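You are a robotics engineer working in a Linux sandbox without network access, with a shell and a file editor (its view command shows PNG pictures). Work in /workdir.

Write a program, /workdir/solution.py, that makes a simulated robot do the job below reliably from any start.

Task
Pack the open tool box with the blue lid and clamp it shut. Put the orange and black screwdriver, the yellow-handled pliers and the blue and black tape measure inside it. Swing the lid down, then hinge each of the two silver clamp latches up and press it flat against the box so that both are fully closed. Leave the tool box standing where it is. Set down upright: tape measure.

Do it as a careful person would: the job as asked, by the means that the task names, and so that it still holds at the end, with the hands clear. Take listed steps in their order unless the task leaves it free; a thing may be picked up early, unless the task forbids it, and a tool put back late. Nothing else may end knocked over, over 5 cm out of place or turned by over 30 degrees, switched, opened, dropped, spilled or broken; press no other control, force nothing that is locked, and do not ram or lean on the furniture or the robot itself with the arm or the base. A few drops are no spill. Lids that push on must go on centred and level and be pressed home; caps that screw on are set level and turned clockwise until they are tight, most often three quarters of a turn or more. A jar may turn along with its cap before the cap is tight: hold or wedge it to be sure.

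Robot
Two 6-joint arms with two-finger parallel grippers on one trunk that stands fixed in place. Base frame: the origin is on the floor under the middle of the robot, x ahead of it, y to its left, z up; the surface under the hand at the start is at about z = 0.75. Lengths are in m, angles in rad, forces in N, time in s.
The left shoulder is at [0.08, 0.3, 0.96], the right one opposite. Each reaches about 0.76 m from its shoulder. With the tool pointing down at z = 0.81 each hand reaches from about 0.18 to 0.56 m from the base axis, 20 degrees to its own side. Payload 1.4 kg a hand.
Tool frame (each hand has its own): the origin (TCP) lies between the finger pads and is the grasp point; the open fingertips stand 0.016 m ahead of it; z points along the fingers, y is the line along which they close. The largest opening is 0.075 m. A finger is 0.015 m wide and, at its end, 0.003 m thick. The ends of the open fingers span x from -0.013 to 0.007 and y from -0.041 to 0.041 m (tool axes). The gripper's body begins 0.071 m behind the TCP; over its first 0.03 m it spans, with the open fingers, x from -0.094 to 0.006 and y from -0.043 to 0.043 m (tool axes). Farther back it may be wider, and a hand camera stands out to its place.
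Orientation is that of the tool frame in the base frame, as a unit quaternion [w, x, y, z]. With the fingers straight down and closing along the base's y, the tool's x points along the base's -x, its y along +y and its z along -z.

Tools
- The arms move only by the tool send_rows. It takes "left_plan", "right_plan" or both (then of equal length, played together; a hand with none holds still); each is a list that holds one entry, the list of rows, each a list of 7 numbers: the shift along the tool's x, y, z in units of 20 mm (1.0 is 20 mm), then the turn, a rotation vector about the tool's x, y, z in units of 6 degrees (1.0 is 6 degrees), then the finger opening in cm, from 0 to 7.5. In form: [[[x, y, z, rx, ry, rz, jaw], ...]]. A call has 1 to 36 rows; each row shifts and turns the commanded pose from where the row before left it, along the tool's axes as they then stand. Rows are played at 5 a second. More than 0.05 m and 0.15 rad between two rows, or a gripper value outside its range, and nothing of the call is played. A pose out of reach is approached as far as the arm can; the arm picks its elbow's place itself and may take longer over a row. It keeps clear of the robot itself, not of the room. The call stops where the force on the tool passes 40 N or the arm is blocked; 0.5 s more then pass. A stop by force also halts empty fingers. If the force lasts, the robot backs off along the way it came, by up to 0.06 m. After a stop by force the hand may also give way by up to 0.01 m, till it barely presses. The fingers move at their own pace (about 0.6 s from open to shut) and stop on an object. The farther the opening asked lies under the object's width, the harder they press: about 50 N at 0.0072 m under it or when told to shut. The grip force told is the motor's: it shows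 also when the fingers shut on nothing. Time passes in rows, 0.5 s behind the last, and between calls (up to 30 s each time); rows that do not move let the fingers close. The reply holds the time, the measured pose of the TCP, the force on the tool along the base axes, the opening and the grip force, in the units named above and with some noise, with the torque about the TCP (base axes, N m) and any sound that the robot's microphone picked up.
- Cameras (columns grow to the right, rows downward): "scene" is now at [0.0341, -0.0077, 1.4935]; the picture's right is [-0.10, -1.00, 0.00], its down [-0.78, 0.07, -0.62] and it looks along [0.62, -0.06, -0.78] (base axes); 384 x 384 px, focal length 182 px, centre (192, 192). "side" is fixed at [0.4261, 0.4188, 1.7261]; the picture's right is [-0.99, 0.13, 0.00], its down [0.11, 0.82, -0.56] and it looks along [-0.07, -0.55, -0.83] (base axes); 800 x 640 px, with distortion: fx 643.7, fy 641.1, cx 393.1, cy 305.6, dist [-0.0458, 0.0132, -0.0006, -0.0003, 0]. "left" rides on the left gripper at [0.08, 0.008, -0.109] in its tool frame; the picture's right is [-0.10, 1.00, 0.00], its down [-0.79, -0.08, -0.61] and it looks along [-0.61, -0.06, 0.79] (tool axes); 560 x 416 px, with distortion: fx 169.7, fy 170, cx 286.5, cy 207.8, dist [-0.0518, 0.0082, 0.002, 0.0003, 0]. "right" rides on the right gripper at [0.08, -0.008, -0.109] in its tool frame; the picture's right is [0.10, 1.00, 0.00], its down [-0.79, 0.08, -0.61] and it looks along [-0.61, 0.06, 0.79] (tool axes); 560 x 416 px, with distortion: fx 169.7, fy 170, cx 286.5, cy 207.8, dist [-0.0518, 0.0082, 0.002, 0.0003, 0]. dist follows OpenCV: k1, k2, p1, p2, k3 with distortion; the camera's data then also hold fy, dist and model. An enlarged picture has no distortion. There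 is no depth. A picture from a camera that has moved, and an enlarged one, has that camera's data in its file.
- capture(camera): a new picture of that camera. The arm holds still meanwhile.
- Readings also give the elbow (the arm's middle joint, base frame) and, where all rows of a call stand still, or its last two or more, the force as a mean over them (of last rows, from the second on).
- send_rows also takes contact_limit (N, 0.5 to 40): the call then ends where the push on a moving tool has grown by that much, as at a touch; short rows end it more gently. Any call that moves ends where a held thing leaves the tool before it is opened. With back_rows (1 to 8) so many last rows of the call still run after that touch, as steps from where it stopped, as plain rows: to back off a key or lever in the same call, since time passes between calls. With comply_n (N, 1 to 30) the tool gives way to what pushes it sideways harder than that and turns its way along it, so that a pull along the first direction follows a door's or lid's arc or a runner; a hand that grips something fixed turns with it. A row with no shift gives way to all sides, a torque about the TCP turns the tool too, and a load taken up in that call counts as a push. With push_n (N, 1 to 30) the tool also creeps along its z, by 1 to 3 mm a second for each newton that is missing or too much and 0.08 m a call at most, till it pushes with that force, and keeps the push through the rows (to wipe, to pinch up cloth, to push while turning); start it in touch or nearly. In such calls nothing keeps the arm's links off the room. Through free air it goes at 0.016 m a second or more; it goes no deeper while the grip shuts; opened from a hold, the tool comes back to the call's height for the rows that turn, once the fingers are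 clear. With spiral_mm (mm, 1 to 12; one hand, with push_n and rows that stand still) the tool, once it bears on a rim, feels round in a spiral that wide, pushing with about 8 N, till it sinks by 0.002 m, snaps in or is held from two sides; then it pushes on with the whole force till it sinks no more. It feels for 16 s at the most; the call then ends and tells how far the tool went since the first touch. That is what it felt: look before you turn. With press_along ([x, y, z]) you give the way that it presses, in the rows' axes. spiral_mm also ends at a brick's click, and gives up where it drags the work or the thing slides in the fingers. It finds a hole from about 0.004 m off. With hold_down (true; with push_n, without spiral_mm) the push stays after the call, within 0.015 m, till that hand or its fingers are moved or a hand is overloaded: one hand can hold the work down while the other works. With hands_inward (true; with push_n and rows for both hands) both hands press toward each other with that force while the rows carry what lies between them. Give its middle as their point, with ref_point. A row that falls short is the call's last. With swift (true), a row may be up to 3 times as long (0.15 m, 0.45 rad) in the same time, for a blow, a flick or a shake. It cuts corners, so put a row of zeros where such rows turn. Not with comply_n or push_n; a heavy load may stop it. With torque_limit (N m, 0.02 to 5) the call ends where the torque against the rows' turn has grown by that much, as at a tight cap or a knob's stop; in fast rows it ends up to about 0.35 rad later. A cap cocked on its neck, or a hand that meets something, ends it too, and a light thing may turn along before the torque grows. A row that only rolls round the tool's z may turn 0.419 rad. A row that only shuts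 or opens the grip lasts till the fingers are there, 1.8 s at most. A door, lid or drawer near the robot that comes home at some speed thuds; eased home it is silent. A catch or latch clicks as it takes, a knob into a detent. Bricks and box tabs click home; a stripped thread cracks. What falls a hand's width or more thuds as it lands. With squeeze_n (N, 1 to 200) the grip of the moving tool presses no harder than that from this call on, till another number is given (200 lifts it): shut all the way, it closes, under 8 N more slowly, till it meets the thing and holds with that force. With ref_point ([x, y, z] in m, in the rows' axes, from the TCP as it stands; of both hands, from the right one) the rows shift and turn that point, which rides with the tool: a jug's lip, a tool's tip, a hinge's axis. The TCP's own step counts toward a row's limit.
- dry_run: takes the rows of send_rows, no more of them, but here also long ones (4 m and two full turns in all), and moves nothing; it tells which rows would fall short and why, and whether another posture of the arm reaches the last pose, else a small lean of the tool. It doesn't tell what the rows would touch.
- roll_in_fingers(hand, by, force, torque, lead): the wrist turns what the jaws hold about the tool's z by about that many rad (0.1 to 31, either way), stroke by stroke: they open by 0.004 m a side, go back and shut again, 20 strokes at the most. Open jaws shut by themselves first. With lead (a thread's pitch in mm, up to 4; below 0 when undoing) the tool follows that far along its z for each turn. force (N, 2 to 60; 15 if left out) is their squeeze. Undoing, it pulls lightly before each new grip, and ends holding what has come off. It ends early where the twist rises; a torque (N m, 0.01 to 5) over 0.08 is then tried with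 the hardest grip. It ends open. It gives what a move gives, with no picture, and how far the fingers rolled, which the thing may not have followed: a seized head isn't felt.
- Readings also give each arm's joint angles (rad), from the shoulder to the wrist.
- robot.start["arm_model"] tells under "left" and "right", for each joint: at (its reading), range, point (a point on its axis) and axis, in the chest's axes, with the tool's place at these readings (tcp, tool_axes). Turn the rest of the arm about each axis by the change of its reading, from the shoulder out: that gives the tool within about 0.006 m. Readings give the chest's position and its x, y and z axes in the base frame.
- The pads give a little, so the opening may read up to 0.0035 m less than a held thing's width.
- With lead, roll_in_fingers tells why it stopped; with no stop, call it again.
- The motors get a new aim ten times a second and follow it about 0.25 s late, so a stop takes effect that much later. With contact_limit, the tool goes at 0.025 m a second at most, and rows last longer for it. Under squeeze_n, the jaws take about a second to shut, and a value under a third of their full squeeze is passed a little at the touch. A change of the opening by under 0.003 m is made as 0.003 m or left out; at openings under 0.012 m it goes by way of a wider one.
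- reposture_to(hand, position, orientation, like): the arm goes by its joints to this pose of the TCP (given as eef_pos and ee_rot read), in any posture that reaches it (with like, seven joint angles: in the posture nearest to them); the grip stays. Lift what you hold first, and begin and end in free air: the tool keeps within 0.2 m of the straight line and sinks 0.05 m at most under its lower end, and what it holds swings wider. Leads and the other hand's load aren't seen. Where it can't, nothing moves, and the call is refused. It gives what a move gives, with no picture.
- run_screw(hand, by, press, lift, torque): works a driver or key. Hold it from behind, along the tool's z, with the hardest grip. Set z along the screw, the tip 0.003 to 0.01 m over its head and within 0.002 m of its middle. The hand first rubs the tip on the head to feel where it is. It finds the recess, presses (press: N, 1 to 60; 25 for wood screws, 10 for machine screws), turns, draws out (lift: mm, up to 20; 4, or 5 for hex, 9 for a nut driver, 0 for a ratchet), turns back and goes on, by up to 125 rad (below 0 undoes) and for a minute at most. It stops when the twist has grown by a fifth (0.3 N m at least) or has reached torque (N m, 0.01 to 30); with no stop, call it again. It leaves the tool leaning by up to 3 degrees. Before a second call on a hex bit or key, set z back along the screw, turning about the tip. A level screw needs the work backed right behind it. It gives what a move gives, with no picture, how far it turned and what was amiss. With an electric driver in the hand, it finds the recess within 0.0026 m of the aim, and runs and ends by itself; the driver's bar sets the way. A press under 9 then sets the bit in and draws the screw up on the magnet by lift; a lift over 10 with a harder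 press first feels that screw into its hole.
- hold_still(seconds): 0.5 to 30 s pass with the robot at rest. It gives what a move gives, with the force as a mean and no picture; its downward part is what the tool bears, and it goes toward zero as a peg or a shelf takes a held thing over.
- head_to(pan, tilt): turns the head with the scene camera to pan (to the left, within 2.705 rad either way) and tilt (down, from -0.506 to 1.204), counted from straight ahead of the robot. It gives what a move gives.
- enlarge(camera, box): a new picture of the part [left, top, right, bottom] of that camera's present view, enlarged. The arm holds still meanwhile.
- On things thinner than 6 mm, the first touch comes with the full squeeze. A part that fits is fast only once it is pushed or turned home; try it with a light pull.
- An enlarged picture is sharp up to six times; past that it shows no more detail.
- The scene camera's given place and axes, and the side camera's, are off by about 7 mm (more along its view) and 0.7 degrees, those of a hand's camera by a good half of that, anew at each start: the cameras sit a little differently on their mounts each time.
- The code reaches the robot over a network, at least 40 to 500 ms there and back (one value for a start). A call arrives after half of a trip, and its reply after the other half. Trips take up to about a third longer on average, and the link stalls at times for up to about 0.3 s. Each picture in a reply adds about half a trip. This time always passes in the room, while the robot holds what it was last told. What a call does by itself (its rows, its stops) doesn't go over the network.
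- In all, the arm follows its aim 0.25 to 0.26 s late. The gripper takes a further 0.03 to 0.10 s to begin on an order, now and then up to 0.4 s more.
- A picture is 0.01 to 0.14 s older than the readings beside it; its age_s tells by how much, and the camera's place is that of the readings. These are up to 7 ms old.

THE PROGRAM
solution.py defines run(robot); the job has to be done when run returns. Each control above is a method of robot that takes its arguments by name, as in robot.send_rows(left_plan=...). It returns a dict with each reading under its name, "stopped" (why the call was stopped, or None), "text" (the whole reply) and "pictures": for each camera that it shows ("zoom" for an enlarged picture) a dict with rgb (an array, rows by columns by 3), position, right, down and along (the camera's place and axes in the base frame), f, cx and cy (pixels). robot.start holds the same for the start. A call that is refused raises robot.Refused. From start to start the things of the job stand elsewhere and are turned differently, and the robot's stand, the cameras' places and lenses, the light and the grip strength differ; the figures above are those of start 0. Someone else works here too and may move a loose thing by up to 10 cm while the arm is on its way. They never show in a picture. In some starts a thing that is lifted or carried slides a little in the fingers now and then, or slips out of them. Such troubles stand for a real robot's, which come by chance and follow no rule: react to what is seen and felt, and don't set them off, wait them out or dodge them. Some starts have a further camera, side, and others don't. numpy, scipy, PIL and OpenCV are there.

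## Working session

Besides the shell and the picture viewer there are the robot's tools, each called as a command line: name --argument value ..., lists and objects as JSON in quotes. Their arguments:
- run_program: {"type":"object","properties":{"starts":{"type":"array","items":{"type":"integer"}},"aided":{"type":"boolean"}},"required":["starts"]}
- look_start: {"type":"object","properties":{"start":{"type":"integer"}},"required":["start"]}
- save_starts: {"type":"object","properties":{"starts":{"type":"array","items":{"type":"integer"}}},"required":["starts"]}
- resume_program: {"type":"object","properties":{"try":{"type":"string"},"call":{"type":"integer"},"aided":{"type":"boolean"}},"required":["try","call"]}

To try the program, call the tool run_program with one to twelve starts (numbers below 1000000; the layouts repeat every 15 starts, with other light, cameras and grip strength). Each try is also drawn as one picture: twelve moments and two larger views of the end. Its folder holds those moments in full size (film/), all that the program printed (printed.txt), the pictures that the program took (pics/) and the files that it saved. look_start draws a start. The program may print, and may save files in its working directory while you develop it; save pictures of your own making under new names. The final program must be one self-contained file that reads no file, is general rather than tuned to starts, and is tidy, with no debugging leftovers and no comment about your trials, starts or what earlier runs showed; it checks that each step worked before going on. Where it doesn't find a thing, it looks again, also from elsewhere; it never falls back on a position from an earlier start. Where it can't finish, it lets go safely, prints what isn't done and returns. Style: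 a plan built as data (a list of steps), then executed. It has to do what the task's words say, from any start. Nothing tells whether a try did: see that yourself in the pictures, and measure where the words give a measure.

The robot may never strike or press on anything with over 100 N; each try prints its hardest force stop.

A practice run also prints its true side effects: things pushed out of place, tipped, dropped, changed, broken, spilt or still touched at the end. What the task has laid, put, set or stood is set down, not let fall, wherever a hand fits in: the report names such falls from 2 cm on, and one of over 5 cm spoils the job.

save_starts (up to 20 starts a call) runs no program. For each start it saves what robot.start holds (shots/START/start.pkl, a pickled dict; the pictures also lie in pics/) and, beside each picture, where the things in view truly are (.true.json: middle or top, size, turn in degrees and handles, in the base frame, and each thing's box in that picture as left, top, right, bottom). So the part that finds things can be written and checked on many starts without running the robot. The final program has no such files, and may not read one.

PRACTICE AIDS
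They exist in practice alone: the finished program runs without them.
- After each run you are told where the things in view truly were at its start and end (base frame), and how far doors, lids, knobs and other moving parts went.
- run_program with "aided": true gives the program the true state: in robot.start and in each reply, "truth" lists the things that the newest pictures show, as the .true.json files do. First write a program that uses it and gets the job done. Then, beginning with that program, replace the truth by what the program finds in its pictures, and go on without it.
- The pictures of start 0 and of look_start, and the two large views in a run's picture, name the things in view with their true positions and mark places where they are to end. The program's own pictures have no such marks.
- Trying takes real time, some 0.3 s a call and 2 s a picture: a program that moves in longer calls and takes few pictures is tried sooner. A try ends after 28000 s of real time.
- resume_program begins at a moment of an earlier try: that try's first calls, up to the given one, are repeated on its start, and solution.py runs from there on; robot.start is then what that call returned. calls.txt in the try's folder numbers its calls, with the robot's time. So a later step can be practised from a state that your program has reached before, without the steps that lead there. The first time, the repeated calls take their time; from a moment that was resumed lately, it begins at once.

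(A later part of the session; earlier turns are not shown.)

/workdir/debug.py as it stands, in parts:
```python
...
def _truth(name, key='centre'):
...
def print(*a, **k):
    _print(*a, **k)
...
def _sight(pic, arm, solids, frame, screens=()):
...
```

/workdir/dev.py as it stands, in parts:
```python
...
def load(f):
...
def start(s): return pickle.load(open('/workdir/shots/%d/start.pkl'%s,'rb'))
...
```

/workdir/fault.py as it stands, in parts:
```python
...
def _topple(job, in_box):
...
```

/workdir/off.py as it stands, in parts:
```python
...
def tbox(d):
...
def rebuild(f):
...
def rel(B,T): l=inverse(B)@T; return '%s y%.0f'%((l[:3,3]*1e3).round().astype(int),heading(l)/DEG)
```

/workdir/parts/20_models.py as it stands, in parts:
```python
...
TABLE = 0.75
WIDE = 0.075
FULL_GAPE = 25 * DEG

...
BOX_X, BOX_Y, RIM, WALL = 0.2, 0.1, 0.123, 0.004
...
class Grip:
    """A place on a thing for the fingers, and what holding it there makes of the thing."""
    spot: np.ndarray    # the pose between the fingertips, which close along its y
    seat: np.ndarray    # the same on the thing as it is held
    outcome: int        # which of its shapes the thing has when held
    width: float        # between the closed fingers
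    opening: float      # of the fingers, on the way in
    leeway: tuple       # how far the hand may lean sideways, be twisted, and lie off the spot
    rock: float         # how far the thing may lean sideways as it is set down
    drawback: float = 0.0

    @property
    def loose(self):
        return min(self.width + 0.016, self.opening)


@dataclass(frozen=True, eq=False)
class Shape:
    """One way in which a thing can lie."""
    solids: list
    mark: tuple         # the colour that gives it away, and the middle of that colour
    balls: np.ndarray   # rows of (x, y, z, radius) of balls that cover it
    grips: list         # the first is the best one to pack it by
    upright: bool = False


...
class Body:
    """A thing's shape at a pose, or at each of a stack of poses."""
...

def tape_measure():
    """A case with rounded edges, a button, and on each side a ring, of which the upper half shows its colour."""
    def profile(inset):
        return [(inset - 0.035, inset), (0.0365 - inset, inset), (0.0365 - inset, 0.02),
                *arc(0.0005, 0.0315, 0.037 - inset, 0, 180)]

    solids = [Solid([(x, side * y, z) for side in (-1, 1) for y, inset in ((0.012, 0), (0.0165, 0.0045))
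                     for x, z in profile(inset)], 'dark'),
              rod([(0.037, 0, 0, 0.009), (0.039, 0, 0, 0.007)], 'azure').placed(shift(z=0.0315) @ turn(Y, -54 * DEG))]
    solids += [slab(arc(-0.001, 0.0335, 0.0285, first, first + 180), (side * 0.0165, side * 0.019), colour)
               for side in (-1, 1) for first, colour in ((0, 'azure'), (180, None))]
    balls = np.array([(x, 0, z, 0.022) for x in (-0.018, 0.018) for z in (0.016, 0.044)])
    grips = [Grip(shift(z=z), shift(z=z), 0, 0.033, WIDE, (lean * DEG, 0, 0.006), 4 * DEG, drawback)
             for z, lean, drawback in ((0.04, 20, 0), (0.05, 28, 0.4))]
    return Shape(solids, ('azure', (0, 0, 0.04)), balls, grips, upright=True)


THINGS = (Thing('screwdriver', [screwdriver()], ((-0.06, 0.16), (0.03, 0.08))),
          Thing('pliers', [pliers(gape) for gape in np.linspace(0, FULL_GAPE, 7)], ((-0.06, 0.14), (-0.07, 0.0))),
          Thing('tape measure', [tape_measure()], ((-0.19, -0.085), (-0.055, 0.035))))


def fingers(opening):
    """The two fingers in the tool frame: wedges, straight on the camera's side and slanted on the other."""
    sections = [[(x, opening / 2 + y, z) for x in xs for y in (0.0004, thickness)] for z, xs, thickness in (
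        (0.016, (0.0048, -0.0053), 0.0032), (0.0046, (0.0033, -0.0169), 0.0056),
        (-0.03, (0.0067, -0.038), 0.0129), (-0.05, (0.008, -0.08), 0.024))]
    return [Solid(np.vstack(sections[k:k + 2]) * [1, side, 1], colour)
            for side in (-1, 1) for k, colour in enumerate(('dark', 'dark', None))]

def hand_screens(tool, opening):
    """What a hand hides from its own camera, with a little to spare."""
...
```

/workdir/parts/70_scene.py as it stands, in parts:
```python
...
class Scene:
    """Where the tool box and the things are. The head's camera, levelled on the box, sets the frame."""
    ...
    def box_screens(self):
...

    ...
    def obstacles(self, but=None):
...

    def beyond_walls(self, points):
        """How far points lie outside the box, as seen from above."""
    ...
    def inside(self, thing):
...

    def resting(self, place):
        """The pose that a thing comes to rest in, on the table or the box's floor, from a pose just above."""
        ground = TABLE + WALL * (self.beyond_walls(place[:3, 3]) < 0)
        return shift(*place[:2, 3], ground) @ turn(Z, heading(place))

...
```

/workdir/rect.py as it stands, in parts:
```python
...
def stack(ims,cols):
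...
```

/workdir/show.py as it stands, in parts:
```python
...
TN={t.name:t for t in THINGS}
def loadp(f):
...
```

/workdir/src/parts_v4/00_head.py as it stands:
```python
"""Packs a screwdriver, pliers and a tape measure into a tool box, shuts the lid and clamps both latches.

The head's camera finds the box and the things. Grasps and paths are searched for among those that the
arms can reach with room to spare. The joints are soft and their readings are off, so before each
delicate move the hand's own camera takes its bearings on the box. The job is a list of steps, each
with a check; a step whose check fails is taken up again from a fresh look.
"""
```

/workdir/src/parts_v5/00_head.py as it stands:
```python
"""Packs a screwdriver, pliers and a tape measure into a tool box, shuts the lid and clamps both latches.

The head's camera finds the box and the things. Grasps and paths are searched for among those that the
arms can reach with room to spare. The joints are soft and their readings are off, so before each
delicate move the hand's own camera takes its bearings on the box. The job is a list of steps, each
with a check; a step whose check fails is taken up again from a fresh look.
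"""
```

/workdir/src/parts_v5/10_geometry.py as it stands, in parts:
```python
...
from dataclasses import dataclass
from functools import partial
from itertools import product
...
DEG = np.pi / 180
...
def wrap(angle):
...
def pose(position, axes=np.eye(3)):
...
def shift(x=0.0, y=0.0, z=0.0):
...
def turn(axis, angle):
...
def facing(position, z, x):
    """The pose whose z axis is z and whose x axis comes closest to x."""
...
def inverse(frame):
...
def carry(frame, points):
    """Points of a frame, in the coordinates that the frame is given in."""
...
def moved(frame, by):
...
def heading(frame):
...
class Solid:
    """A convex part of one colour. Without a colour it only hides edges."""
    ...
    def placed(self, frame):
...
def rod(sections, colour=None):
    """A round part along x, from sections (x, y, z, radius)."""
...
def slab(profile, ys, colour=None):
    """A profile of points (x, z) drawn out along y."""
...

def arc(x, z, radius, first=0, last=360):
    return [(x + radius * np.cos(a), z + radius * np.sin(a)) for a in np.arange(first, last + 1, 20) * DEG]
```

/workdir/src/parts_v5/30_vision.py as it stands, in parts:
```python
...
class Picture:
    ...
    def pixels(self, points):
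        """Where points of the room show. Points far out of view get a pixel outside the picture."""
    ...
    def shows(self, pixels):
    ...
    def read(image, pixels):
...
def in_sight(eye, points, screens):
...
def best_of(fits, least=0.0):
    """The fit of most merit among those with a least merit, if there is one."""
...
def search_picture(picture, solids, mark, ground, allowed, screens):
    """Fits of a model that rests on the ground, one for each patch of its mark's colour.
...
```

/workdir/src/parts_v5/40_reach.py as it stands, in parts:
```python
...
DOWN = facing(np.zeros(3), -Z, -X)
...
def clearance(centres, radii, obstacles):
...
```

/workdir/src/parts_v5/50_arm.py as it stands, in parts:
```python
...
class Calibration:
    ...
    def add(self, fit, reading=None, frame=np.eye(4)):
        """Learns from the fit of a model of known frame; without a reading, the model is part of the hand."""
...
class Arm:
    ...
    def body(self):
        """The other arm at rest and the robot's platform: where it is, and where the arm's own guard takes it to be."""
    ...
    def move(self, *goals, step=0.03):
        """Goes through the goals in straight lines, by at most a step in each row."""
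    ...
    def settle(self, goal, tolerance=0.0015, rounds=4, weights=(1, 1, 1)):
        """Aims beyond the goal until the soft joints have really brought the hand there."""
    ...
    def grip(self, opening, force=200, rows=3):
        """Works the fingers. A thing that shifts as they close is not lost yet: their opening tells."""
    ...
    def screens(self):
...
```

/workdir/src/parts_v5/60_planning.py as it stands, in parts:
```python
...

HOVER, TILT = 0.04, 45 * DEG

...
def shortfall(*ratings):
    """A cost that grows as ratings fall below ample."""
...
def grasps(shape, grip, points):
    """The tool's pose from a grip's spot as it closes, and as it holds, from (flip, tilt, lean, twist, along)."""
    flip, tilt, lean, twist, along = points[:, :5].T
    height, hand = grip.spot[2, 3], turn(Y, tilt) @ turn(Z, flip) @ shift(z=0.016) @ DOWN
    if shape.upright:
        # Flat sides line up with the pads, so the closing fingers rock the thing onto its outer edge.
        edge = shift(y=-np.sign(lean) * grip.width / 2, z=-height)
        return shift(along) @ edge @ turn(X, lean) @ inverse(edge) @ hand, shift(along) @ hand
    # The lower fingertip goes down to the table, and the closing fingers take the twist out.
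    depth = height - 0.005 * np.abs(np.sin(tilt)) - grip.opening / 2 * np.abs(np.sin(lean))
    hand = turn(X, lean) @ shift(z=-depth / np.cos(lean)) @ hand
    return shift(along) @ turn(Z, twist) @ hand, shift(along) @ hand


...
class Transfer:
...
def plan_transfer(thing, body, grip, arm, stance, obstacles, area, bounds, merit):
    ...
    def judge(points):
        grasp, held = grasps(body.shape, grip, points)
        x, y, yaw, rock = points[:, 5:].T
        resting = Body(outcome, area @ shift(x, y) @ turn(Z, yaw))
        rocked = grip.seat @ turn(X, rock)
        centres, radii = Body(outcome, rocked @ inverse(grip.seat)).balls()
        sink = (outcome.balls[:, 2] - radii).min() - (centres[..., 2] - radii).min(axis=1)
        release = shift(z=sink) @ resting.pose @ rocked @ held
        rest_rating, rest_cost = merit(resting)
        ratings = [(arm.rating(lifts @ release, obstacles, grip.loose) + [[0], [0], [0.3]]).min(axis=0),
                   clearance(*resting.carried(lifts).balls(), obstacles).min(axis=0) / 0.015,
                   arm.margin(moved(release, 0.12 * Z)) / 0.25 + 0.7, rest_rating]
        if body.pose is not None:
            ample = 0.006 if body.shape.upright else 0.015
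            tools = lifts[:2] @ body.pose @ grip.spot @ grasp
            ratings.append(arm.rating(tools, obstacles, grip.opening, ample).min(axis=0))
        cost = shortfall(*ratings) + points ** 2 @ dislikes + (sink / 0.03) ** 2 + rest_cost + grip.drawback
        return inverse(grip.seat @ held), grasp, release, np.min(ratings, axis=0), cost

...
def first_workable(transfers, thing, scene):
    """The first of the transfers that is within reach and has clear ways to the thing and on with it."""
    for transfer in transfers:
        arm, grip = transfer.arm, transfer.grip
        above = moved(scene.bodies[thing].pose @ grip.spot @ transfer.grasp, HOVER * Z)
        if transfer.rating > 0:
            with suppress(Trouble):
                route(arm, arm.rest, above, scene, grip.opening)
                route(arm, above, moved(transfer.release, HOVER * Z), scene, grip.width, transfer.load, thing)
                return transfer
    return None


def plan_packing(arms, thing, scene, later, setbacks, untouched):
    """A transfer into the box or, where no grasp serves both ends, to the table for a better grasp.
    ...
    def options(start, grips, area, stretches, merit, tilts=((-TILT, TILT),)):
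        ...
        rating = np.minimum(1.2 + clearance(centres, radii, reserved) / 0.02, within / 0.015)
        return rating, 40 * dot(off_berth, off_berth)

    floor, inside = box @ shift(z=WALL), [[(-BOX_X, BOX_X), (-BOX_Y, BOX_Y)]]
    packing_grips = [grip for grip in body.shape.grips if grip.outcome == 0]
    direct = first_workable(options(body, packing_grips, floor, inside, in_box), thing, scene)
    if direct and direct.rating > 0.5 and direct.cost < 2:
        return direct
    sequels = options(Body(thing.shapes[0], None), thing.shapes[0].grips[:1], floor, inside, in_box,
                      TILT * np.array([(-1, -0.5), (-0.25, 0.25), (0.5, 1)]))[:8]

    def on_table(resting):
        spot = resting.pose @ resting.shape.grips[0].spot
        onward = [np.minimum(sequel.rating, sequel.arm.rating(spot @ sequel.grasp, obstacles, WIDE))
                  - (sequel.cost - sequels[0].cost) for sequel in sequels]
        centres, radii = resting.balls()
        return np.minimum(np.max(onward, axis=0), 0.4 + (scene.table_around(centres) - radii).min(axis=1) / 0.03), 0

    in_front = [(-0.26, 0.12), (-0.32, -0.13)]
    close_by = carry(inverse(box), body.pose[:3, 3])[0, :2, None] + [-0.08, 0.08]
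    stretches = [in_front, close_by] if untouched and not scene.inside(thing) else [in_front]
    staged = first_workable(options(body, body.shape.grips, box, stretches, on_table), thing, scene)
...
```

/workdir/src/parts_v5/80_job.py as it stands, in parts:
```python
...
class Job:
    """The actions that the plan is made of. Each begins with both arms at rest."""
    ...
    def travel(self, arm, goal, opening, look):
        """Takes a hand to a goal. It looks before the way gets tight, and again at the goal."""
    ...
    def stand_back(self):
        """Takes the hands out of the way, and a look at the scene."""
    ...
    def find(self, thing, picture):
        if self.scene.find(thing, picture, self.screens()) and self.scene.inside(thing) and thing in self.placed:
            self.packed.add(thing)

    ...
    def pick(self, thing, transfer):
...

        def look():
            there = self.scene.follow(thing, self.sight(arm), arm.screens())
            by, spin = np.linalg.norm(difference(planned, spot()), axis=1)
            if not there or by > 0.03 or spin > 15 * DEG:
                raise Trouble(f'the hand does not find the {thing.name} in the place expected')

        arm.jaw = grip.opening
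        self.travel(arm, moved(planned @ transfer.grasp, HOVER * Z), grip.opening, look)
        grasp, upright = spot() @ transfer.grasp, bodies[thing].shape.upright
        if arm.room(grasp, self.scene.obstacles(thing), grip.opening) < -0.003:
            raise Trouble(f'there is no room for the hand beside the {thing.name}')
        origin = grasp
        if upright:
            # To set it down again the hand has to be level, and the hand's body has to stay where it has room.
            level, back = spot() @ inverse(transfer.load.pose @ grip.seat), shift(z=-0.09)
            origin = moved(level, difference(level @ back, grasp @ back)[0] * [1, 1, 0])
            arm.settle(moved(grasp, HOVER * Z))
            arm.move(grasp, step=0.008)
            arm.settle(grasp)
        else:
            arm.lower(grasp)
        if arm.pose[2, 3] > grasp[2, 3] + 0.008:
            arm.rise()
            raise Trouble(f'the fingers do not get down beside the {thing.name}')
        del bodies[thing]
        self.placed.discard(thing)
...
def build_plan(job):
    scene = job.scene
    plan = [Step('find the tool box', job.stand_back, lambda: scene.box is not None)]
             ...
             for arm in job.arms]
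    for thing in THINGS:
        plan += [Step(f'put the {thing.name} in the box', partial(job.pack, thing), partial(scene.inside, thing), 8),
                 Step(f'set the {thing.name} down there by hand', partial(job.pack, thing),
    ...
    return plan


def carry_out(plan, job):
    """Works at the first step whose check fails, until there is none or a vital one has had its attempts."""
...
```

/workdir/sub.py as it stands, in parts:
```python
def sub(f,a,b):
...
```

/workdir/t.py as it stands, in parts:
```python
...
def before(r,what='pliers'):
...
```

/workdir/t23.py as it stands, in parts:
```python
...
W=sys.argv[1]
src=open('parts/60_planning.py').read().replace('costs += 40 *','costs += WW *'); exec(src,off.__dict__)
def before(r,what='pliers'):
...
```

View /workdir/v.png

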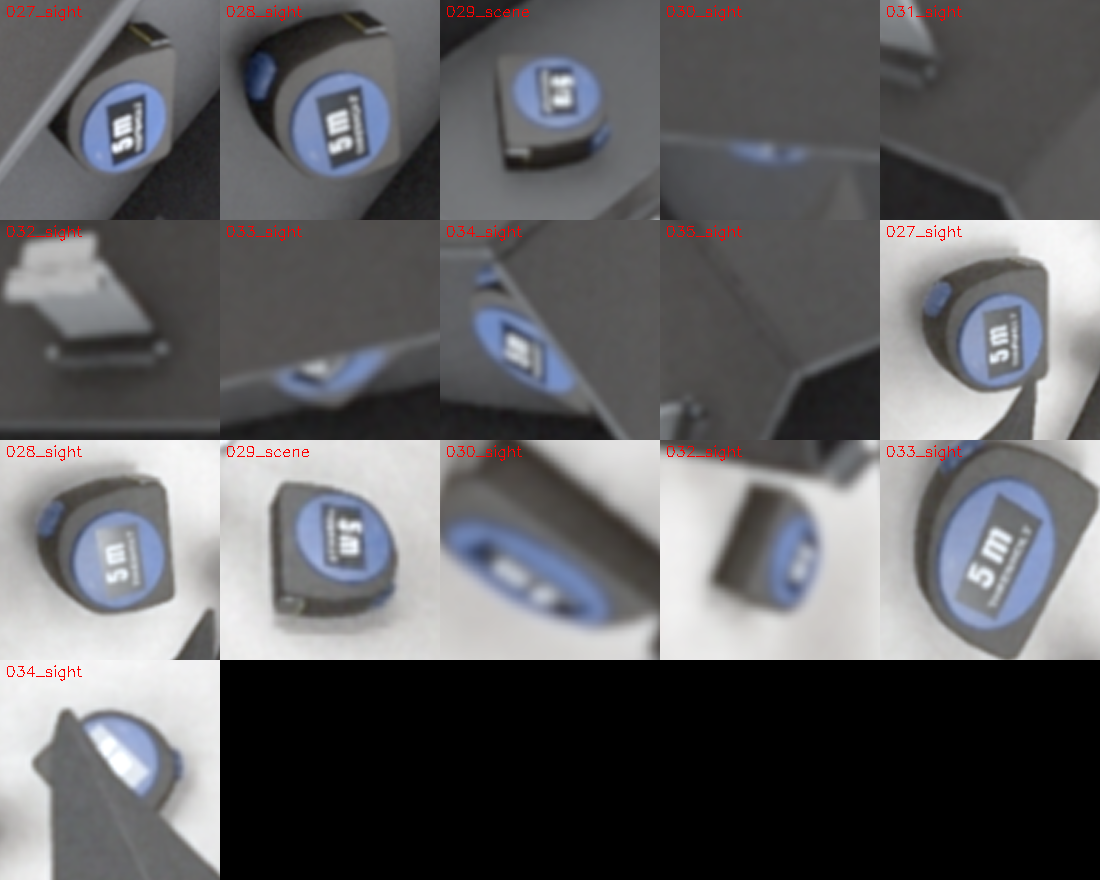

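```bash
cd /workdir && cat > t32.py <<'E'
exec(open('off.py').read())
ims=[]
for f in sys.argv[1:]:
    d,p=loadp(f); t=d['truth'][('tape measure','centre')]
    F=d['box']@inverse(tbox(d))@pose(t['centre'])@turn(Z,t['yaw']*DEG)@shift(z=.016)
    g=(np.mgrid[0:330,0:330]-165)/3000; pts=np.stack([g[1],-g[0],0*g[0]],-1)
    im=p.read((255*np.clip(p.rgb[:,:,::-1]*.9,0,1)**.6).astype(np.uint8),p.pixels(carry(F,pts.reshape(-1,3))).reshape(330,330,2))
    for k in range(15,330,30): im[k,::3]=(0,200,255) if k==165 else (0,120,0); im[::3,k]=(0,200,255) if k==165 else (0,120,0)
    ims.append(im)
cv2.imwrite('v.png',stack(ims,3))
E
python3 t32.py runs/030_start0/028_sight.pkl runs/030_start0/033_sight.pkl runs/030_start1/028_sight.pkl
```

```text
(no output)
```

View /workdir/v.png

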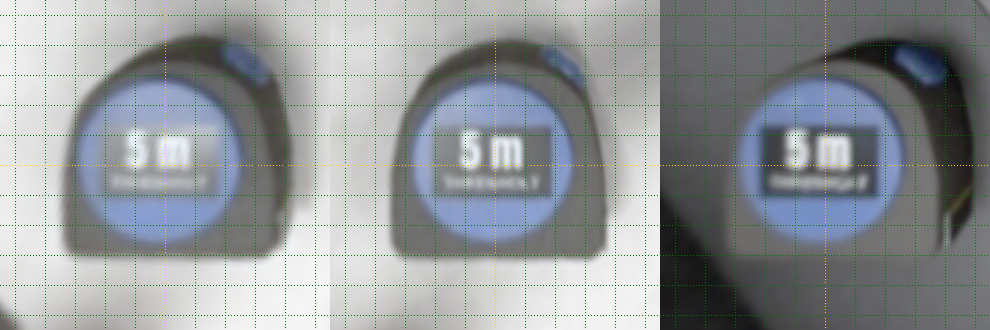

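```bash
cd /workdir && cat t15.py | cut -c1-260; cat tapeset.py | cut -c1-220; cat t.py | cut -c1-260
```

```text
sys_argv=1
import sys; sys.argv.append('x')
exec(open('t14.py').read())
rep('new',TN['tape measure'].shapes[0].solids)
exec(open('off.py').read())
import os
def tapeset():
    if os.path.exists('tapeset.pk'): fs=pickle.load(open('tapeset.pk','rb'))
    else: fs=sorted(glob.glob('runs/02[2456789]_*/*_s*.pkl')+glob.glob('runs/0[3-9]?_*/*_s*.pkl'))
    out=[];keep=[]
    for f in fs:
        d=pickle.load(open(f,'rb')); t=d['truth'].get(('tape measure','centre'))
        if not t or t['tilt']>3 or d['lid']<1 or 'tape measure' not in d['places'] or t['centre'][2]>.795: continue
        P=d['box']@inverse(tbox(d))@shift(*t['centre'][:2],t['centre'][2]-.033)@turn(Z,t['yaw']*DEG)
        if np.linalg.norm(P[:2,3]-d['places']['tape measure'][:2,3])>.012: continue
        if 'tool' in d and np.linalg.norm(d['camera'][:3,3]-P[:3,3])>.24: continue
        if 'tool' in d and (d['load'] or np.linalg.norm(d['tool'][:2,3]-P[:2,3])>.06): continue
        p=Picture(d['pic'],d['camera']); sc=Scene(None); sc.box,sc.lid,sc.latches=d['box'],d['lid'],d['latches']
        scr=sc.box_screens()+[s for h in ([d] if 'tool' in d else d['hands']) for s in hand_screens(h['tool'],h['opening'])]
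        out.append((f[5:-4],p,P,scr,'tool' in d)); keep.append(f)
    pickle.dump(keep,open('tapeset.pk','wb'))
    return out
# python3 t.py run[:thing] ...   offline planner test from the saved scene before that thing's step
from off import *
import re
def before(r,what='pliers'):
    L=open('runs/%s/log.txt'%r).read(); return 'runs/%s/'%r+re.findall(r'(\d+_scene.pkl)',L[:L.index('===== put the '+what)])[-1]
def trial(job,th,tag=''):
    sc,arms=job.scene,job.arms; B=sc.box
    for n in range(3):
        b=sc.bodies[th]; t0=time.time()
        try: T=plan_packing(arms,th,sc,[t for t in THINGS if t is not th and not sc.inside(t)],[],n==0)
        except Trouble as e: print(tag,e); break
        a=T.arm; G=b.pose@T.grip.spot@T.grasp; obs=sc.obstacles(th)
        o='%s %s g%d %s r %.2f c %.2f z %s rest %s %.0fs'%(tag,th.name[:4],b.shape.grips.index(T.grip),a.side[0],T.rating,T.cost,T.grasp[:3,2].round(2),rel(B,T.release@T.load.pose),time.time()-t0)
        try:
            path=route(a,moved(G,.04*Z),moved(T.release,.04*Z),sc,T.grip.width,T.load,th); m=carry(inverse(B),T.load.carried(path).balls()[0].mean(1)); k=(m[:,0]-.4*m[:,2]).argmin()
            rm=1e3*a.room(path,obs,T.grip.width,T.load); o+=" | m%.2f r%.0f@%d (%.0f..%.0f) step %.0f far %s"%(a.margin(path).min(),rm.min(),rm.argmin(),rm[0],rm[-1],1e3*np.linalg.norm(np.diff(path[:,:3,3],axis=0),axis=1).max(),(m[k]*1e3).round().astype(int))
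        except Trouble as e: o+=' | FAIL'
        print(o,flush=True); sc.bodies[th]=Body(T.load.shape,sc.resting(T.release@T.load.pose))
        if sc.inside(th): break
if __name__=='__main__':
  for arg in sys.argv[1:]:
    r,w=(arg.split(':')+['pliers'])[:2]
    trial(rebuild(before(r,w))[2],[t for t in THINGS if t.name.startswith(w)][0],r[4:])
```

```bash
cd /workdir && export OMP_NUM_THREADS=1 OPENBLAS_NUM_THREADS=1 && python3 - <<'E'
import re
from sub import sub
s=open('parts/20_models.py').read()
a=s.index('def tape_measure():'); b=s.index('THINGS = (')
s=s[:a]+'''def tape_measure():
    """Its shapes: upright, and lying on either side. Each side has a blue disc with a dark label on it."""
    def profile(inset):
        return [(inset - 0.035, inset), (0.0365 - inset, inset), (0.0365 - inset, 0.02),
                *arc(0.0005, 0.0315, 0.037 - inset, 0, 180)]

    def disc(side):
        rim = np.array(arc(0, 0, 0.0275, 0, 360, 5))
        return [slab(rim[rim @ way > beyond] + (-0.0015, 0.0345), (side * 0.0165, side * 0.017), 'azure')
                for way, beyond in (((0, 1), 0.011), ((0, -1), 0.011), ((1, 0), 0.019), ((-1, 0), 0.019))]

    case = [Solid([(x, side * y, z) for side in (-1, 1) for y, inset in ((0.012, 0), (0.0165, 0.0045))
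                   for x, z in profile(inset)], 'dark'),
            rod([(0.037, 0, 0, 0.009), (0.039, 0, 0, 0.007)], 'azure').placed(shift(z=0.0315) @ turn(Y, -54 * DEG))]
    balls = np.array([(x, 0, z, 0.022) for x in (-0.018, 0.018) for z in (0.016, 0.044)])
    grips = [Grip(shift(z=z), shift(z=z), 0, 0.033, WIDE, (lean * DEG, 0, 0.006), 4 * DEG, drawback)
             for z, lean, drawback in ((0.04, 20, 0), (0.05, 28, 0.4))]
    shapes = [Shape(case + disc(-1) + disc(1), ('azure', (0, 0, 0.04)), balls, grips, boxy=True)]
    for side in (-1, 1):
        laid = shift(0, side * 0.0335, 0.016) @ turn(X, side * 90 * DEG)
        ends, flat = facing([0, -side * 0.008, 0.023], side * Y, Z), shift(z=0.01)
        grips = [Grip(laid @ ends, ends, 0, 0.069, WIDE, (3 * DEG, 0, 0.002), DEG, slant=45 * DEG),
                 Grip(flat, flat, len(shapes), 0.066, WIDE, (5 * DEG, 0, 0.002), 4 * DEG)]
        shapes.append(Shape([solid.placed(laid) for solid in case + disc(side)], ('azure', (0, 0, 0.033)),
                            np.column_stack([carry(laid, balls[:, :3]), balls[:, 3]]), grips, boxy=True, fallen=True))
    return shapes


'''+s[b:]
s=s.replace("[tape_measure()]","tape_measure()")
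s=s.replace("    upright: bool = False\n","    boxy: bool = False  # whether it is tall, with flat sides\n    fallen: bool = False\n")
s=s.replace("    drawback: float = 0.0\n","    drawback: float = 0.0\n    slant: float = 0.0  # how far the way in tilts from straight down, about the spot's y\n")
open('parts/20_models.py','w').write(s)
sub('10',"def arc(x, z, radius, first=0, last=360):\n    return [(x + radius * np.cos(a), z + radius * np.sin(a)) for a in np.arange(first, last + 1, 20) * DEG]",
"def arc(x, z, radius, first=0, last=360, step=20):\n    return [(x + radius * np.cos(a), z + radius * np.sin(a)) for a in np.arange(first, last + 1, step) * DEG]")
E
sed -i 's/\.upright/.boxy/g' parts/*.py
cat > t33.py <<'E'
# tape: which shape wins in scene pictures, and how far off it is
exec(open('off.py').read())
th=TN['tape measure']
fs=sorted(glob.glob('runs/02[5-8]_*/*_scene.pkl')+glob.glob('runs/0[3-9]?_*/*_scene.pkl')); seen=set(); k=0
for f in fs:
    d=pickle.load(open(f,'rb')); t=d['truth'].get(('tape measure','centre'))
    if not t or d['lid']<1 or t['centre'][2]>.795: continue
    key=(f.split('/')[1].split('_')[1],tuple(np.round(t['centre'],2)))
    if key in seen: continue
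    seen.add(key); k+=1
    if k%2!=int(sys.argv[1]) or (len(sys.argv)>2 and t['tilt']<45): continue
    d,p,job=rebuild(f); sc=job.scene; c=carry(d['box']@inverse(tbox(d)),t['centre'])[0]; ins=sc.beyond_walls(c)<0
    scr=sc.box_screens()+job.screens(); o=[]
    for sh in th.shapes:
        ft=best_of(search_picture(p,sh.solids,sh.mark,TABLE+WALL*ins,lambda q:np.linalg.norm(q[:,:2]-c[:2],axis=1)<.1,scr))
        o.append((ft.merit,ft.support,1e3*np.linalg.norm(ft.pose[:2,3]-c[:2]),wrap(heading(ft.pose)-t['yaw']*DEG)/DEG) if ft else (0,0,0,0))
    w=np.argmax([x[0] for x in o]); print(f[5:-10],'in ' if ins else 'out','t%d'%t['tilt'],'BAD' if (w>0)!=(t['tilt']>45) else '   ',' | '.join('%.1f s%.2f %2.0fmm %4.0f'%x for x in o),flush=True)
E
python3 t33.py 0 > o1.txt & python3 t33.py 1 > o2.txt; wait; cat o1.txt o2.txt | sort -k2,2 -k1,1 | awk '$2=="in" || $3!="t1" || $4=="BAD" || NR%5==0'
```

```text
025_start11/039 in  t1     6.1 s0.56  2mm    4 | 3.8 s0.39  5mm   48 | 3.9 s0.39  8mm -136
025_start13/048 in  t1     4.0 s0.40  4mm   -8 | 3.4 s0.37  8mm  133 | 3.4 s0.38  8mm  -48
025_start14/049 in  t1     4.7 s0.44  4mm   -7 | 3.2 s0.34  7mm -117 | 3.1 s0.34  7mm -126
025_start21/047 in  t1     4.6 s0.42  2mm   -2 | 3.2 s0.34 12mm   88 | 2.9 s0.31 10mm   25
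025_start5/048 in  t1     5.8 s0.57  5mm    7 | 3.4 s0.46 30mm  101 | 3.3 s0.42 16mm  164
026_start11/049 in  t1     6.1 s0.55  2mm    4 | 4.7 s0.48  5mm  132 | 4.2 s0.42  8mm -133
026_start13/066 in  t1     4.1 s0.38  5mm   -7 | 3.0 s0.32  9mm  167 | 3.7 s0.40  7mm -131
026_start18/051 in  t1 BAD 4.0 s0.40  5mm  -10 | 3.4 s0.37  8mm  130 | 4.1 s0.55 27mm  -88
026_start20/045 in  t1     5.6 s0.55  4mm    8 | 2.9 s0.32  8mm  138 | 3.3 s0.35  8mm  141
026_start36/052 in  t1     5.1 s0.48  2mm   -6 | 2.9 s0.30  6mm -154 | 3.3 s0.34  6mm   26
027_start15/043 in  t1     5.2 s0.50  3mm   -4 | 3.6 s0.38 14mm   54 | 3.7 s0.37 15mm  100
027_start15/049 in  t1     4.7 s0.50  4mm   -3 | 3.3 s0.35 14mm   51 | 2.7 s0.33  8mm -100
027_start27/045 in  t1     4.3 s0.40  4mm   -8 | 3.9 s0.40  9mm  137 | 3.0 s0.31  9mm  -48
027_start35/053 in  t1     5.8 s0.60  5mm    7 | 3.4 s0.42  7mm  131 | 2.4 s0.28  7mm   63
028_start16/049 in  t1 BAD 3.7 s0.34  4mm   -8 | 3.8 s0.39  8mm  130 | 3.1 s0.32  8mm   -7
028_start17/047 in  t1     5.5 s0.52  2mm    5 | 2.9 s0.32  8mm  -45 | 3.6 s0.40  3mm  -84
028_start30/045 in  t1     4.4 s0.45  2mm   -7 | 2.3 s0.29  6mm -143 | 2.7 s0.29 16mm  -81
028_start66/045 in  t1     5.8 s0.55  2mm    1 | 3.5 s0.38 11mm   62 | 2.6 s0.29  1mm    2
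030_start1/029 in  t90     4.6 s0.42 15mm  -92 | 6.4 s0.65  1mm   -3 | 6.3 s0.66  3mm -167
025_start11/001 out t1     6.1 s0.52  1mm    2 | 2.7 s0.25  8mm  132 | 4.0 s0.41 13mm  -70
025_start21/001 out t1     7.1 s0.59  1mm    1 | 5.4 s0.55 15mm  104 | 5.1 s0.50 13mm  -69
026_start36/001 out t1     6.6 s0.57  3mm    2 | 3.7 s0.37 13mm   16 | 3.8 s0.38 14mm -129
028_start16/001 out t1     6.2 s0.53  1mm    1 | 3.6 s0.36 11mm   17 | 4.2 s0.43 13mm  -71
030_start0/029 out t90     4.3 s0.35  3mm -140 | 9.9 s0.84  2mm    1 | 8.4 s0.71  4mm -166
```

```bash
cd /workdir && cat > t34.py <<'E'
exec(open('off.py').read())
ims=[]
for f in sys.argv[1:]:
    d,p=loadp('runs/'+f+'_scene.pkl'); t=d['truth'][('tape measure','centre')]
    c=carry(d['box']@inverse(tbox(d)),t['centre']); px=p.pixels(c)[0]; dist=np.linalg.norm(c-p.eye); h=.06/dist*p.focal[0]
    M=np.array([[80/h,0,80-px[0]*80/h],[0,80/h,80-px[1]*80/h]])
    ims.append(np.vstack([cv2.warpAffine((255*x).astype(np.uint8),M,(160,160),flags=cv2.INTER_CUBIC) for x in (np.clip(p.rgb[:,:,::-1]*1.2,0,1)**.6,np.dstack([p.maps['azure'],p.maps['blue'],p.maps['dark']]))]))
cv2.imwrite('v.png',stack(ims,7))
E
python3 t34.py 026_start18/051 028_start16/049 025_start11/039 027_start15/043 025_start21/001 030_start1/029 030_start0/029
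```

```text
(no output)
```

View /workdir/v.png

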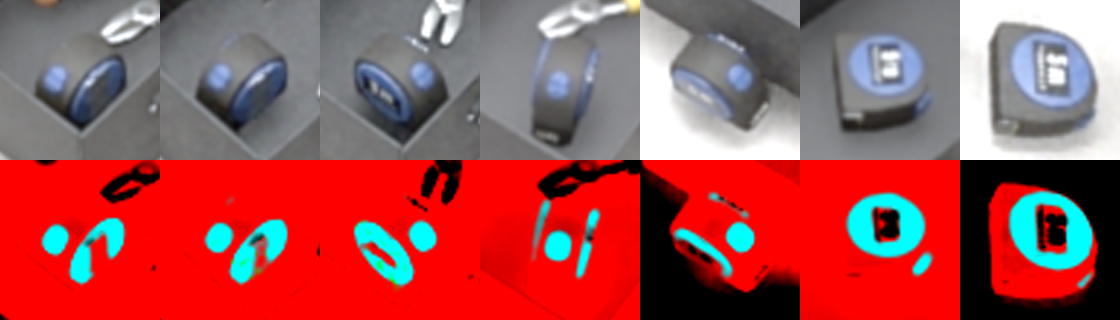

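```bash
cd /workdir && cat > t35.py <<'E'
exec(open('off.py').read())
c=[]
for f in sorted(glob.glob('runs/02[7-8]_*/*_sight.pkl')+glob.glob('runs/02[7-8]_*/*_learn.pkl')):
    d=pickle.load(open(f,'rb')); t=d['truth'].get(('tape measure','centre'))
    if not t or t['tilt']>3 or d['lid']<1 or t['centre'][2]>.785 or d['load']: continue
    P=d['box']@inverse(tbox(d))@shift(*t['centre'][:2],t['centre'][2]-.033)@turn(Z,t['yaw']*DEG)
    e=carry(inverse(P),d['camera'][:3,3])[0]-[0,0,.033]; c.append((abs(e[1])/np.linalg.norm(e)**2,e[1],f,P))
ims=[]
for sg in (1,-1):
  n=0
  for s,ey,f,P in sorted(c,key=lambda x:-x[0]):
    if ey*sg<0 or n>=3: continue
    d,p=loadp(f); sc=Scene(None); sc.box=d['box']
    if not in_sight(p.eye,carry(P,[0,sg*.017,.033]),sc.box_screens()+hand_screens(d['tool'],d['opening']))[0] or not p.shows(p.pixels(carry(P,[0,0,.033])))[0]: continue
    n+=1; g=(np.mgrid[0:270,0:270]-135)/3000; pts=np.stack([g[1],0*g[0]+sg*.018,.035-g[0]],-1)
    im=p.read((255*np.clip(p.rgb[:,:,::-1]*1.2,0,1)**.6).astype(np.uint8),p.pixels(carry(P,pts.reshape(-1,3))).reshape(270,270,2))
    for k in range(15,270,30): im[k,::3]=(0,200,255) if k==135 else (0,120,0); im[::3,k]=(0,200,255) if k==135 else (0,120,0)
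    ims.append(im); print(sg,f,round(s,1))
cv2.imwrite('v.png',stack(ims,3))
E
python3 t35.py
```

```text
1 runs/027_start35/006_learn.pkl 0.4
1 runs/028_start16/022_sight.pkl 0.4
1 runs/027_start27/008_learn.pkl 0.4
-1 runs/027_start51/025_sight.pkl 5.1
-1 runs/028_start17/009_learn.pkl 3.2
-1 runs/028_start16/008_learn.pkl 2.3
```

View /workdir/v.png

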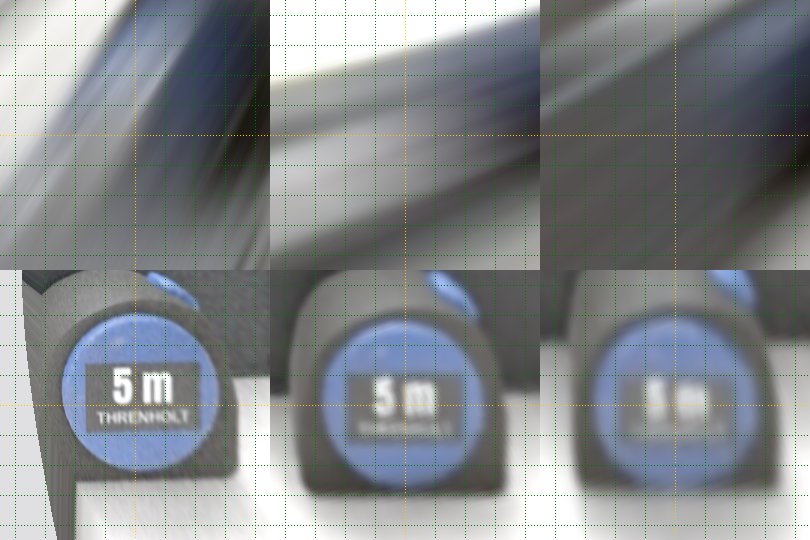

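```bash
cd /workdir && python3 - <<'E'
from sub import sub
sub('20','''    """Its shapes: upright, and lying on either side. Each side has a blue disc with a dark label on it."""''',
'''    """Its shapes: upright, and lying on either side. One side's blue disc bears a label, the other's a clip."""''')
sub('20','''    def disc(side):
        rim = np.array(arc(0, 0, 0.0275, 0, 360, 5))
        return [slab(rim[rim @ way > beyond] + (-0.0015, 0.0345), (side * 0.0165, side * 0.017), 'azure')
                for way, beyond in (((0, 1), 0.011), ((0, -1), 0.011), ((1, 0), 0.019), ((-1, 0), 0.019))]
''','''    def face(side):
        """The parts of a disc that lie beside, above and below what covers its middle."""
        rim, covered = np.array(arc(0, 0, 0.027, step=4)), (0.019, 0.011) if side < 0 else (0.008, 0.02)
        return [slab(rim[way * rim[:, axis] > covered[axis]] + (-0.001, 0.0345), (side * 0.0165, side * 0.0175), 'azure')
                for axis in (0, 1) for way in (-1, 1)]
''')
sub('20','''    shapes = [Shape(case + disc(-1) + disc(1), ('azure', (0, 0, 0.04)), balls, grips, boxy=True)]
''','''    # While it stands, the lower halves of the discs are in the shade.
    discs = [slab(arc(-0.001, 0.0335, 0.0285, first, first + 180), (side * 0.0165, side * 0.019), colour)
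             for side in (-1, 1) for first, colour in ((0, 'azure'), (180, None))]
    shapes = [Shape(case + discs, ('azure', (0, 0, 0.04)), balls, grips, boxy=True)]
''')
sub('20','case + disc(side)]','case + face(side)]')
sub('20','(5 * DEG, 0, 0.002), 4 * DEG)]','(5 * DEG, 0, 0.002), 4 * DEG, drawback=0.4)]')
sub('20','WIDE = 0.075\n','WIDE, HOVER = 0.075, 0.04\n')
sub('20','''        return min(self.width + 0.016, self.opening)
''','''        return min(self.width + 0.016, self.opening)

    @property
    def above(self):
        """From the spot to where the way in begins."""
        return shift(HOVER * np.tan(self.slant), 0, HOVER)
''')
sub('60','HOVER, TILT = 0.04, 45 * DEG','TILT = 45 * DEG')
sub('60','turn(Y, tilt) @ turn(Z, flip) @ shift(z=0.016) @ DOWN','turn(Y, grip.slant + tilt) @ turn(Z, flip) @ shift(z=0.016) @ DOWN')
sub('60','tools = lifts[:2] @ body.pose @ grip.spot @ grasp','tools = body.pose @ grip.spot @ np.array([grasp, grip.above @ grasp])')
sub('60','above = moved(scene.bodies[thing].pose @ grip.spot @ transfer.grasp, HOVER * Z)','above = scene.bodies[thing].pose @ grip.spot @ grip.above @ transfer.grasp')
sub('60','''    sequels = options(Body(thing.shapes[0], None), thing.shapes[0].grips[:1], floor, inside, in_box,
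                      TILT * np.array([(-1, -0.5), (-0.25, 0.25), (0.5, 1)]))[:8]

    def on_table(resting):
        spot = resting.pose @ resting.shape.grips[0].spot
''','''
    @cache
    def ways_on(shape):
        tilts = TILT * np.array([(-1, -0.5), (-0.25, 0.25), (0.5, 1)])
        return options(Body(shape, None), shape.grips[:1], floor, inside, in_box, tilts)[:8]

    def on_table(resting):
        sequels = ways_on(resting.shape if resting.shape.fallen else thing.shapes[0])
        spot = resting.pose @ resting.shape.grips[0].spot
''')
sub('00','from functools import partial','from functools import partial') if False else None
s=open('parts/00_head.py').read()+open('parts/10_geometry.py').read()
sub('10','from functools import partial','from functools import cache, partial')
sub('70','''    def resting(self, place):''','''    def stowed(self, thing):
        return self.inside(thing) and not self.bodies[thing].shape.fallen

    def resting(self, place):''')
sub('80','self.scene.inside(thing) and thing in self.placed','self.scene.stowed(thing) and thing in self.placed')
sub('80','partial(scene.inside, thing), 8)','partial(scene.stowed, thing), 8)')
sub('80','self.travel(arm, moved(planned @ transfer.grasp, HOVER * Z), grip.opening, look)','self.travel(arm, planned @ grip.above @ transfer.grasp, grip.opening, look)')
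sub('80','grasp, upright = spot() @ transfer.grasp, bodies[thing].shape.boxy','grasp = spot() @ transfer.grasp')
sub('80','        if upright:\n','        if bodies[thing].shape.boxy:\n')
sub('80','arm.settle(moved(grasp, HOVER * Z))\n            arm.move(grasp','arm.settle(spot() @ grip.above @ transfer.grasp)\n            arm.move(grasp')
E
head -c 700 parts/10_geometry.py | head -12
cat > fault2.py <<'E'
def _run(robot):
    global _RS
    _RS = np.random.default_rng(int(abs(robot.start['left_ee_rot'][0] + robot.start['right_eef_pos'][0]) * 1e5))
    job = Job(robot); plan = build_plan(job); carry_out(plan[:3], job)
    for in_box in (False, True, True, False):
        try: _topple(job, in_box)
        except Trouble as e: print('topple:', e)
        job.stand_back()
        steps = [s for s in build_plan(job) if 'tape' in s.title]
        for s in steps: s.attempts = min(s.attempts, 5)
        was = _truth('tape measure')['tilt']; carry_out(steps, job)
        print('RESULT', in_box, was, '->', _truth('tape measure')['tilt'], [(s.attempts, s.done()) for s in steps])
        if not steps[0].done(): break
E
./build.sh debug fault.py fault2.py; cat > t36.py <<'E'
# planning for a lying tape at random places
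from t import *
rs=np.random.default_rng(int(sys.argv[1])); th=THINGS[2]
for k in range(int(sys.argv[2])):
    r=rs.choice(['028_start30','028_start66','028_start16','025_start14','025_start5']); job=rebuild(before(r,'tape'))[2]; sc=job.scene
    while True:
        ins=k%2; u,v=(rs.uniform(-.16,-.05),rs.uniform(-.06,.06)) if ins else (rs.uniform(-.31,-.22),rs.uniform(-.12,.1))
        b=Body(th.shapes[rs.integers(1,3)],sc.box@shift(u,v,WALL*ins)@turn(Z,rs.uniform(-3.2,3.2)))
        if clearance(*b.balls(),sc.obstacles(th))>-.002: break
    sc.bodies[th]=b; print('--',r,rel(sc.box,b.pose),flush=True)
    for n in range(4):
        b=sc.bodies[th]; t0=time.time()
        try: T=plan_packing(job.arms,th,sc,[],[],False)
        except Trouble as e: print('   ',e); break
        print('    sh%d g%d %s r %.2f c %.2f z %s rest %s %.0fs'%(th.shapes.index(b.shape),b.shape.grips.index(T.grip),T.arm.side[0],T.rating,T.cost,T.grasp[:3,2].round(2),rel(sc.box,T.release@T.load.pose),time.time()-t0),flush=True)
        sc.bodies[th]=Body(T.load.shape,sc.resting(T.release@T.load.pose))
        if sc.stowed(th): break
E
export OMP_NUM_THREADS=1 OPENBLAS_NUM_THREADS=1; timeout 560 python3 t36.py 0 8 > o1.txt & timeout 560 python3 t36.py 1 8 > o2.txt; wait; cat o1.txt o2.txt
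```

```text
from contextlib import contextmanager, suppress
from dataclasses import dataclass
from functools import cache, partial
from itertools import product
from typing import Callable

import cv2
import numpy as np
from scipy.optimize import least_squares
from scipy.spatial import ConvexHull
from scipy.spatial.transform import Rotation

1825 solution.py
-- 025_start5 [-286 -111    0] y-177
    sh2 g0 l r 0.73 c 1.15 z [-0.68 -0.02 -0.74] rest [-260 -130    0] y26 23s
    sh0 g0 r r 0.83 c 0.51 z [ 0.43 -0.02 -0.9 ] rest [-130  -19    4] y70 6s
-- 028_start30 [-100   52    4] y178
    there is no way to move the tape measure
-- 025_start5 [-272 -114    0] y63
    sh1 g0 l r 0.74 c 0.45 z [-0.74 -0.01 -0.68] rest [-203 -151    0] y-24 22s
    sh0 g0 r r 0.82 c 0.57 z [-0.36  0.16 -0.92] rest [-122  -34    4] y-91 6s
-- 028_start30 [-125   11    4] y-59
    there is no way to move the tape measure
-- 025_start14 [-302   63    0] y-96
    there is no way to move the tape measure
-- 025_start14 [-110   36    4] y-99
    there is no way to move the tape measure
-- 025_start14 [-274  -76    0] y-150
    there is no way to move the tape measure
-- 025_start14 [-127   21    4] y-110
    there is no way to move the tape measure
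-- 028_start16 [-282  -27    0] y-33
    there is no way to move the tape measure
-- 025_start5 [-100  -57    4] y14
    there is no way to move the tape measure
-- 025_start14 [-280   53    0] y-17
    there is no way to move the tape measure
-- 028_start66 [-145  -12    4] y-87
    there is no way to move the tape measure
-- 028_start66 [-242  -58    0] y176
    there is no way to move the tape measure
-- 028_start16 [-142   56    4] y6
    there is no way to move the tape measure
-- 028_start66 [-254   51    0] y41
    sh1 g0 l r 0.55 c 1.03 z [-0.61  0.03 -0.79] rest [-110 -272    0] y-147 24s
    sh0 g0 r r 1.40 c 0.00 z [ 0.08  0.03 -1.  ] rest [-134   -9    4] y173 6s
-- 025_start14 [-156    3    4] y-15
    there is no way to move the tape measure
```

```bash
cd /workdir && export OMP_NUM_THREADS=1 OPENBLAS_NUM_THREADS=1 && cat > t37.py <<'E'
from t import *
import off
src=open('parts/60_planning.py').read()
src=src.replace("        cost = shortfall(*ratings) + points","        if len(points)==1: print('  ', body.pose is not None, thing.shapes.index(body.shape), body.shape.grips.index(grip), arm.side[0], 'area z %.3f'%area[2,3], (points[0,[0,1,7]]/DEG).round(), (points[0,5:7]*1e3).round(), 'rel, clear, lift, rest, grasp', np.round([np.ravel(r)[0] for r in ratings],2))\n        cost = shortfall(*ratings) + points")
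exec(src, off.__dict__)
r,u,v,y,sh=sys.argv[1],*map(float,sys.argv[2:6]); th=THINGS[2]
job=rebuild(before(r,'tape'))[2]; sc=job.scene; sc.bodies[th]=Body(th.shapes[int(sh)],sc.box@shift(u,v,WALL*(u>-.2))@turn(Z,y*DEG))
off.plan_packing(job.arms,th,sc,[],[],False)
E
python3 t37.py 028_start16 -.282 -.027 -33 1 2>&1 | tail -32 | cut -c1-150
```

```text
   False 0 0 r area z 0.754 [  0. -23.  70.] [-117.  -20.] rel, clear, lift, rest, grasp [1.05 1.46 2.07 2.73]
   False 0 0 r area z 0.754 [  0. -11.  90.] [-119.  -39.] rel, clear, lift, rest, grasp [1.27 1.12 1.06 1.39]
   False 0 0 r area z 0.754 [  0.  38. -33.] [-139.   37.] rel, clear, lift, rest, grasp [0.99 1.31 1.19 1.58]
   False 0 0 r area z 0.754 [180. -37. 147.] [-137.   37.] rel, clear, lift, rest, grasp [1.04 1.43 1.13 1.7 ]
   False 0 0 r area z 0.754 [180.  11. -89.] [-120.  -39.] rel, clear, lift, rest, grasp [1.26 1.15 1.05 1.42]
   False 0 0 r area z 0.754 [ 180.   22. -110.] [-117.  -22.] rel, clear, lift, rest, grasp [1.05 1.43 2.06 2.62]
   True 1 0 l area z 0.750 [   0.   -1. -114.] [ -71. -274.] rel, clear, lift, rest, grasp [ 1.77  5.39  2.71  0.92 -1.65]
   True 1 0 l area z 0.750 [180. -38. -37.] [ -57. -249.] rel, clear, lift, rest, grasp [-0.52  4.05  0.18  0.92 -0.97]
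   True 1 0 r area z 0.750 [   0.  -45. -102.] [ 106. -234.] rel, clear, lift, rest, grasp [-0.81  2.51  1.13  0.92 -1.36]
   True 1 0 r area z 0.750 [180. -38. -90.] [ -11. -207.] rel, clear, lift, rest, grasp [-0.5   4.04  0.2   0.92 -1.45]
   False 1 0 l area z 0.754 [   0.  -44. -110.] [-142.  -17.] rel, clear, lift, rest, grasp [-0.86  1.71  1.2   1.98]
   False 1 0 l area z 0.754 [  0.  11. -90.] [-131.   17.] rel, clear, lift, rest, grasp [0.02 2.59 3.41 2.86]
   False 1 0 l area z 0.754 [  0.  27. -89.] [-142.  -12.] rel, clear, lift, rest, grasp [0.97 2.1  1.25 2.36]
   False 1 0 l area z 0.754 [180. -25. -20.] [-120.   33.] rel, clear, lift, rest, grasp [-0.51  2.33  0.19  2.59]
   False 1 0 l area z 0.754 [180.   2. 229.] [-133.  -18.] rel, clear, lift, rest, grasp [-0.5   1.93  0.2   2.19]
   False 1 0 l area z 0.754 [180.  22. -17.] [-99.  42.] rel, clear, lift, rest, grasp [0.44 0.99 0.73 2.05]
   False 1 0 r area z 0.754 [  0. -44. -39.] [-139.  -39.] rel, clear, lift, rest, grasp [-0.85  1.38  1.23  1.65]
   False 1 0 r area z 0.754 [ 0. -2. 54.] [-141.   30.] rel, clear, lift, rest, grasp [0.49 1.52 1.16 1.79]
   False 1 0 r area z 0.754 [  0.  23. -76.] [-136.  -18.] rel, clear, lift, rest, grasp [0.56 2.02 0.88 2.48]
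   False 1 0 r area z 0.754 [180. -23.  48.] [-126.   42.] rel, clear, lift, rest, grasp [-0.5   1.26  0.2   1.53]
   False 1 0 r area z 0.754 [180.  10.  58.] [-144.   29.] rel, clear, lift, rest, grasp [0.94 1.39 1.11 1.66]
   False 1 0 r area z 0.754 [180.  23.  55.] [-141.   22.] rel, clear, lift, rest, grasp [0.67 1.55 0.82 1.82]
   True 1 1 l area z 0.750 [  0. -24. -60.] [-158. -285.] rel, clear, lift, rest, grasp [ 1.81  5.8   1.69 -0.32  1.39]
   True 1 1 l area z 0.750 [180. -33. -95.] [-184. -320.] rel, clear, lift, rest, grasp [ 1.33  8.54  2.03 -0.32 -0.36]
   True 1 1 r area z 0.750 [ 0.  9. 77.] [  20. -311.] rel, clear, lift, rest, grasp [ 2.17  8.41  2.02 -0.32 -0.5 ]
   True 1 1 r area z 0.750 [180.  -2. 216.] [ -10. -259.] rel, clear, lift, rest, grasp [ 2.22  5.93  2.42 -0.32  0.31]
Traceback (most recent call last):
  File "/workdir/t37.py", line 8, in <module>
    off.plan_packing(job.arms,th,sc,[],[],False)
    ~~~~~~~~~~~~~~~~^^^^^^^^^^^^^^^^^^^^^^^^^^^^
  File "<string>", line 245, in plan_packing
off.Trouble: there is no way to move the tape measure
```

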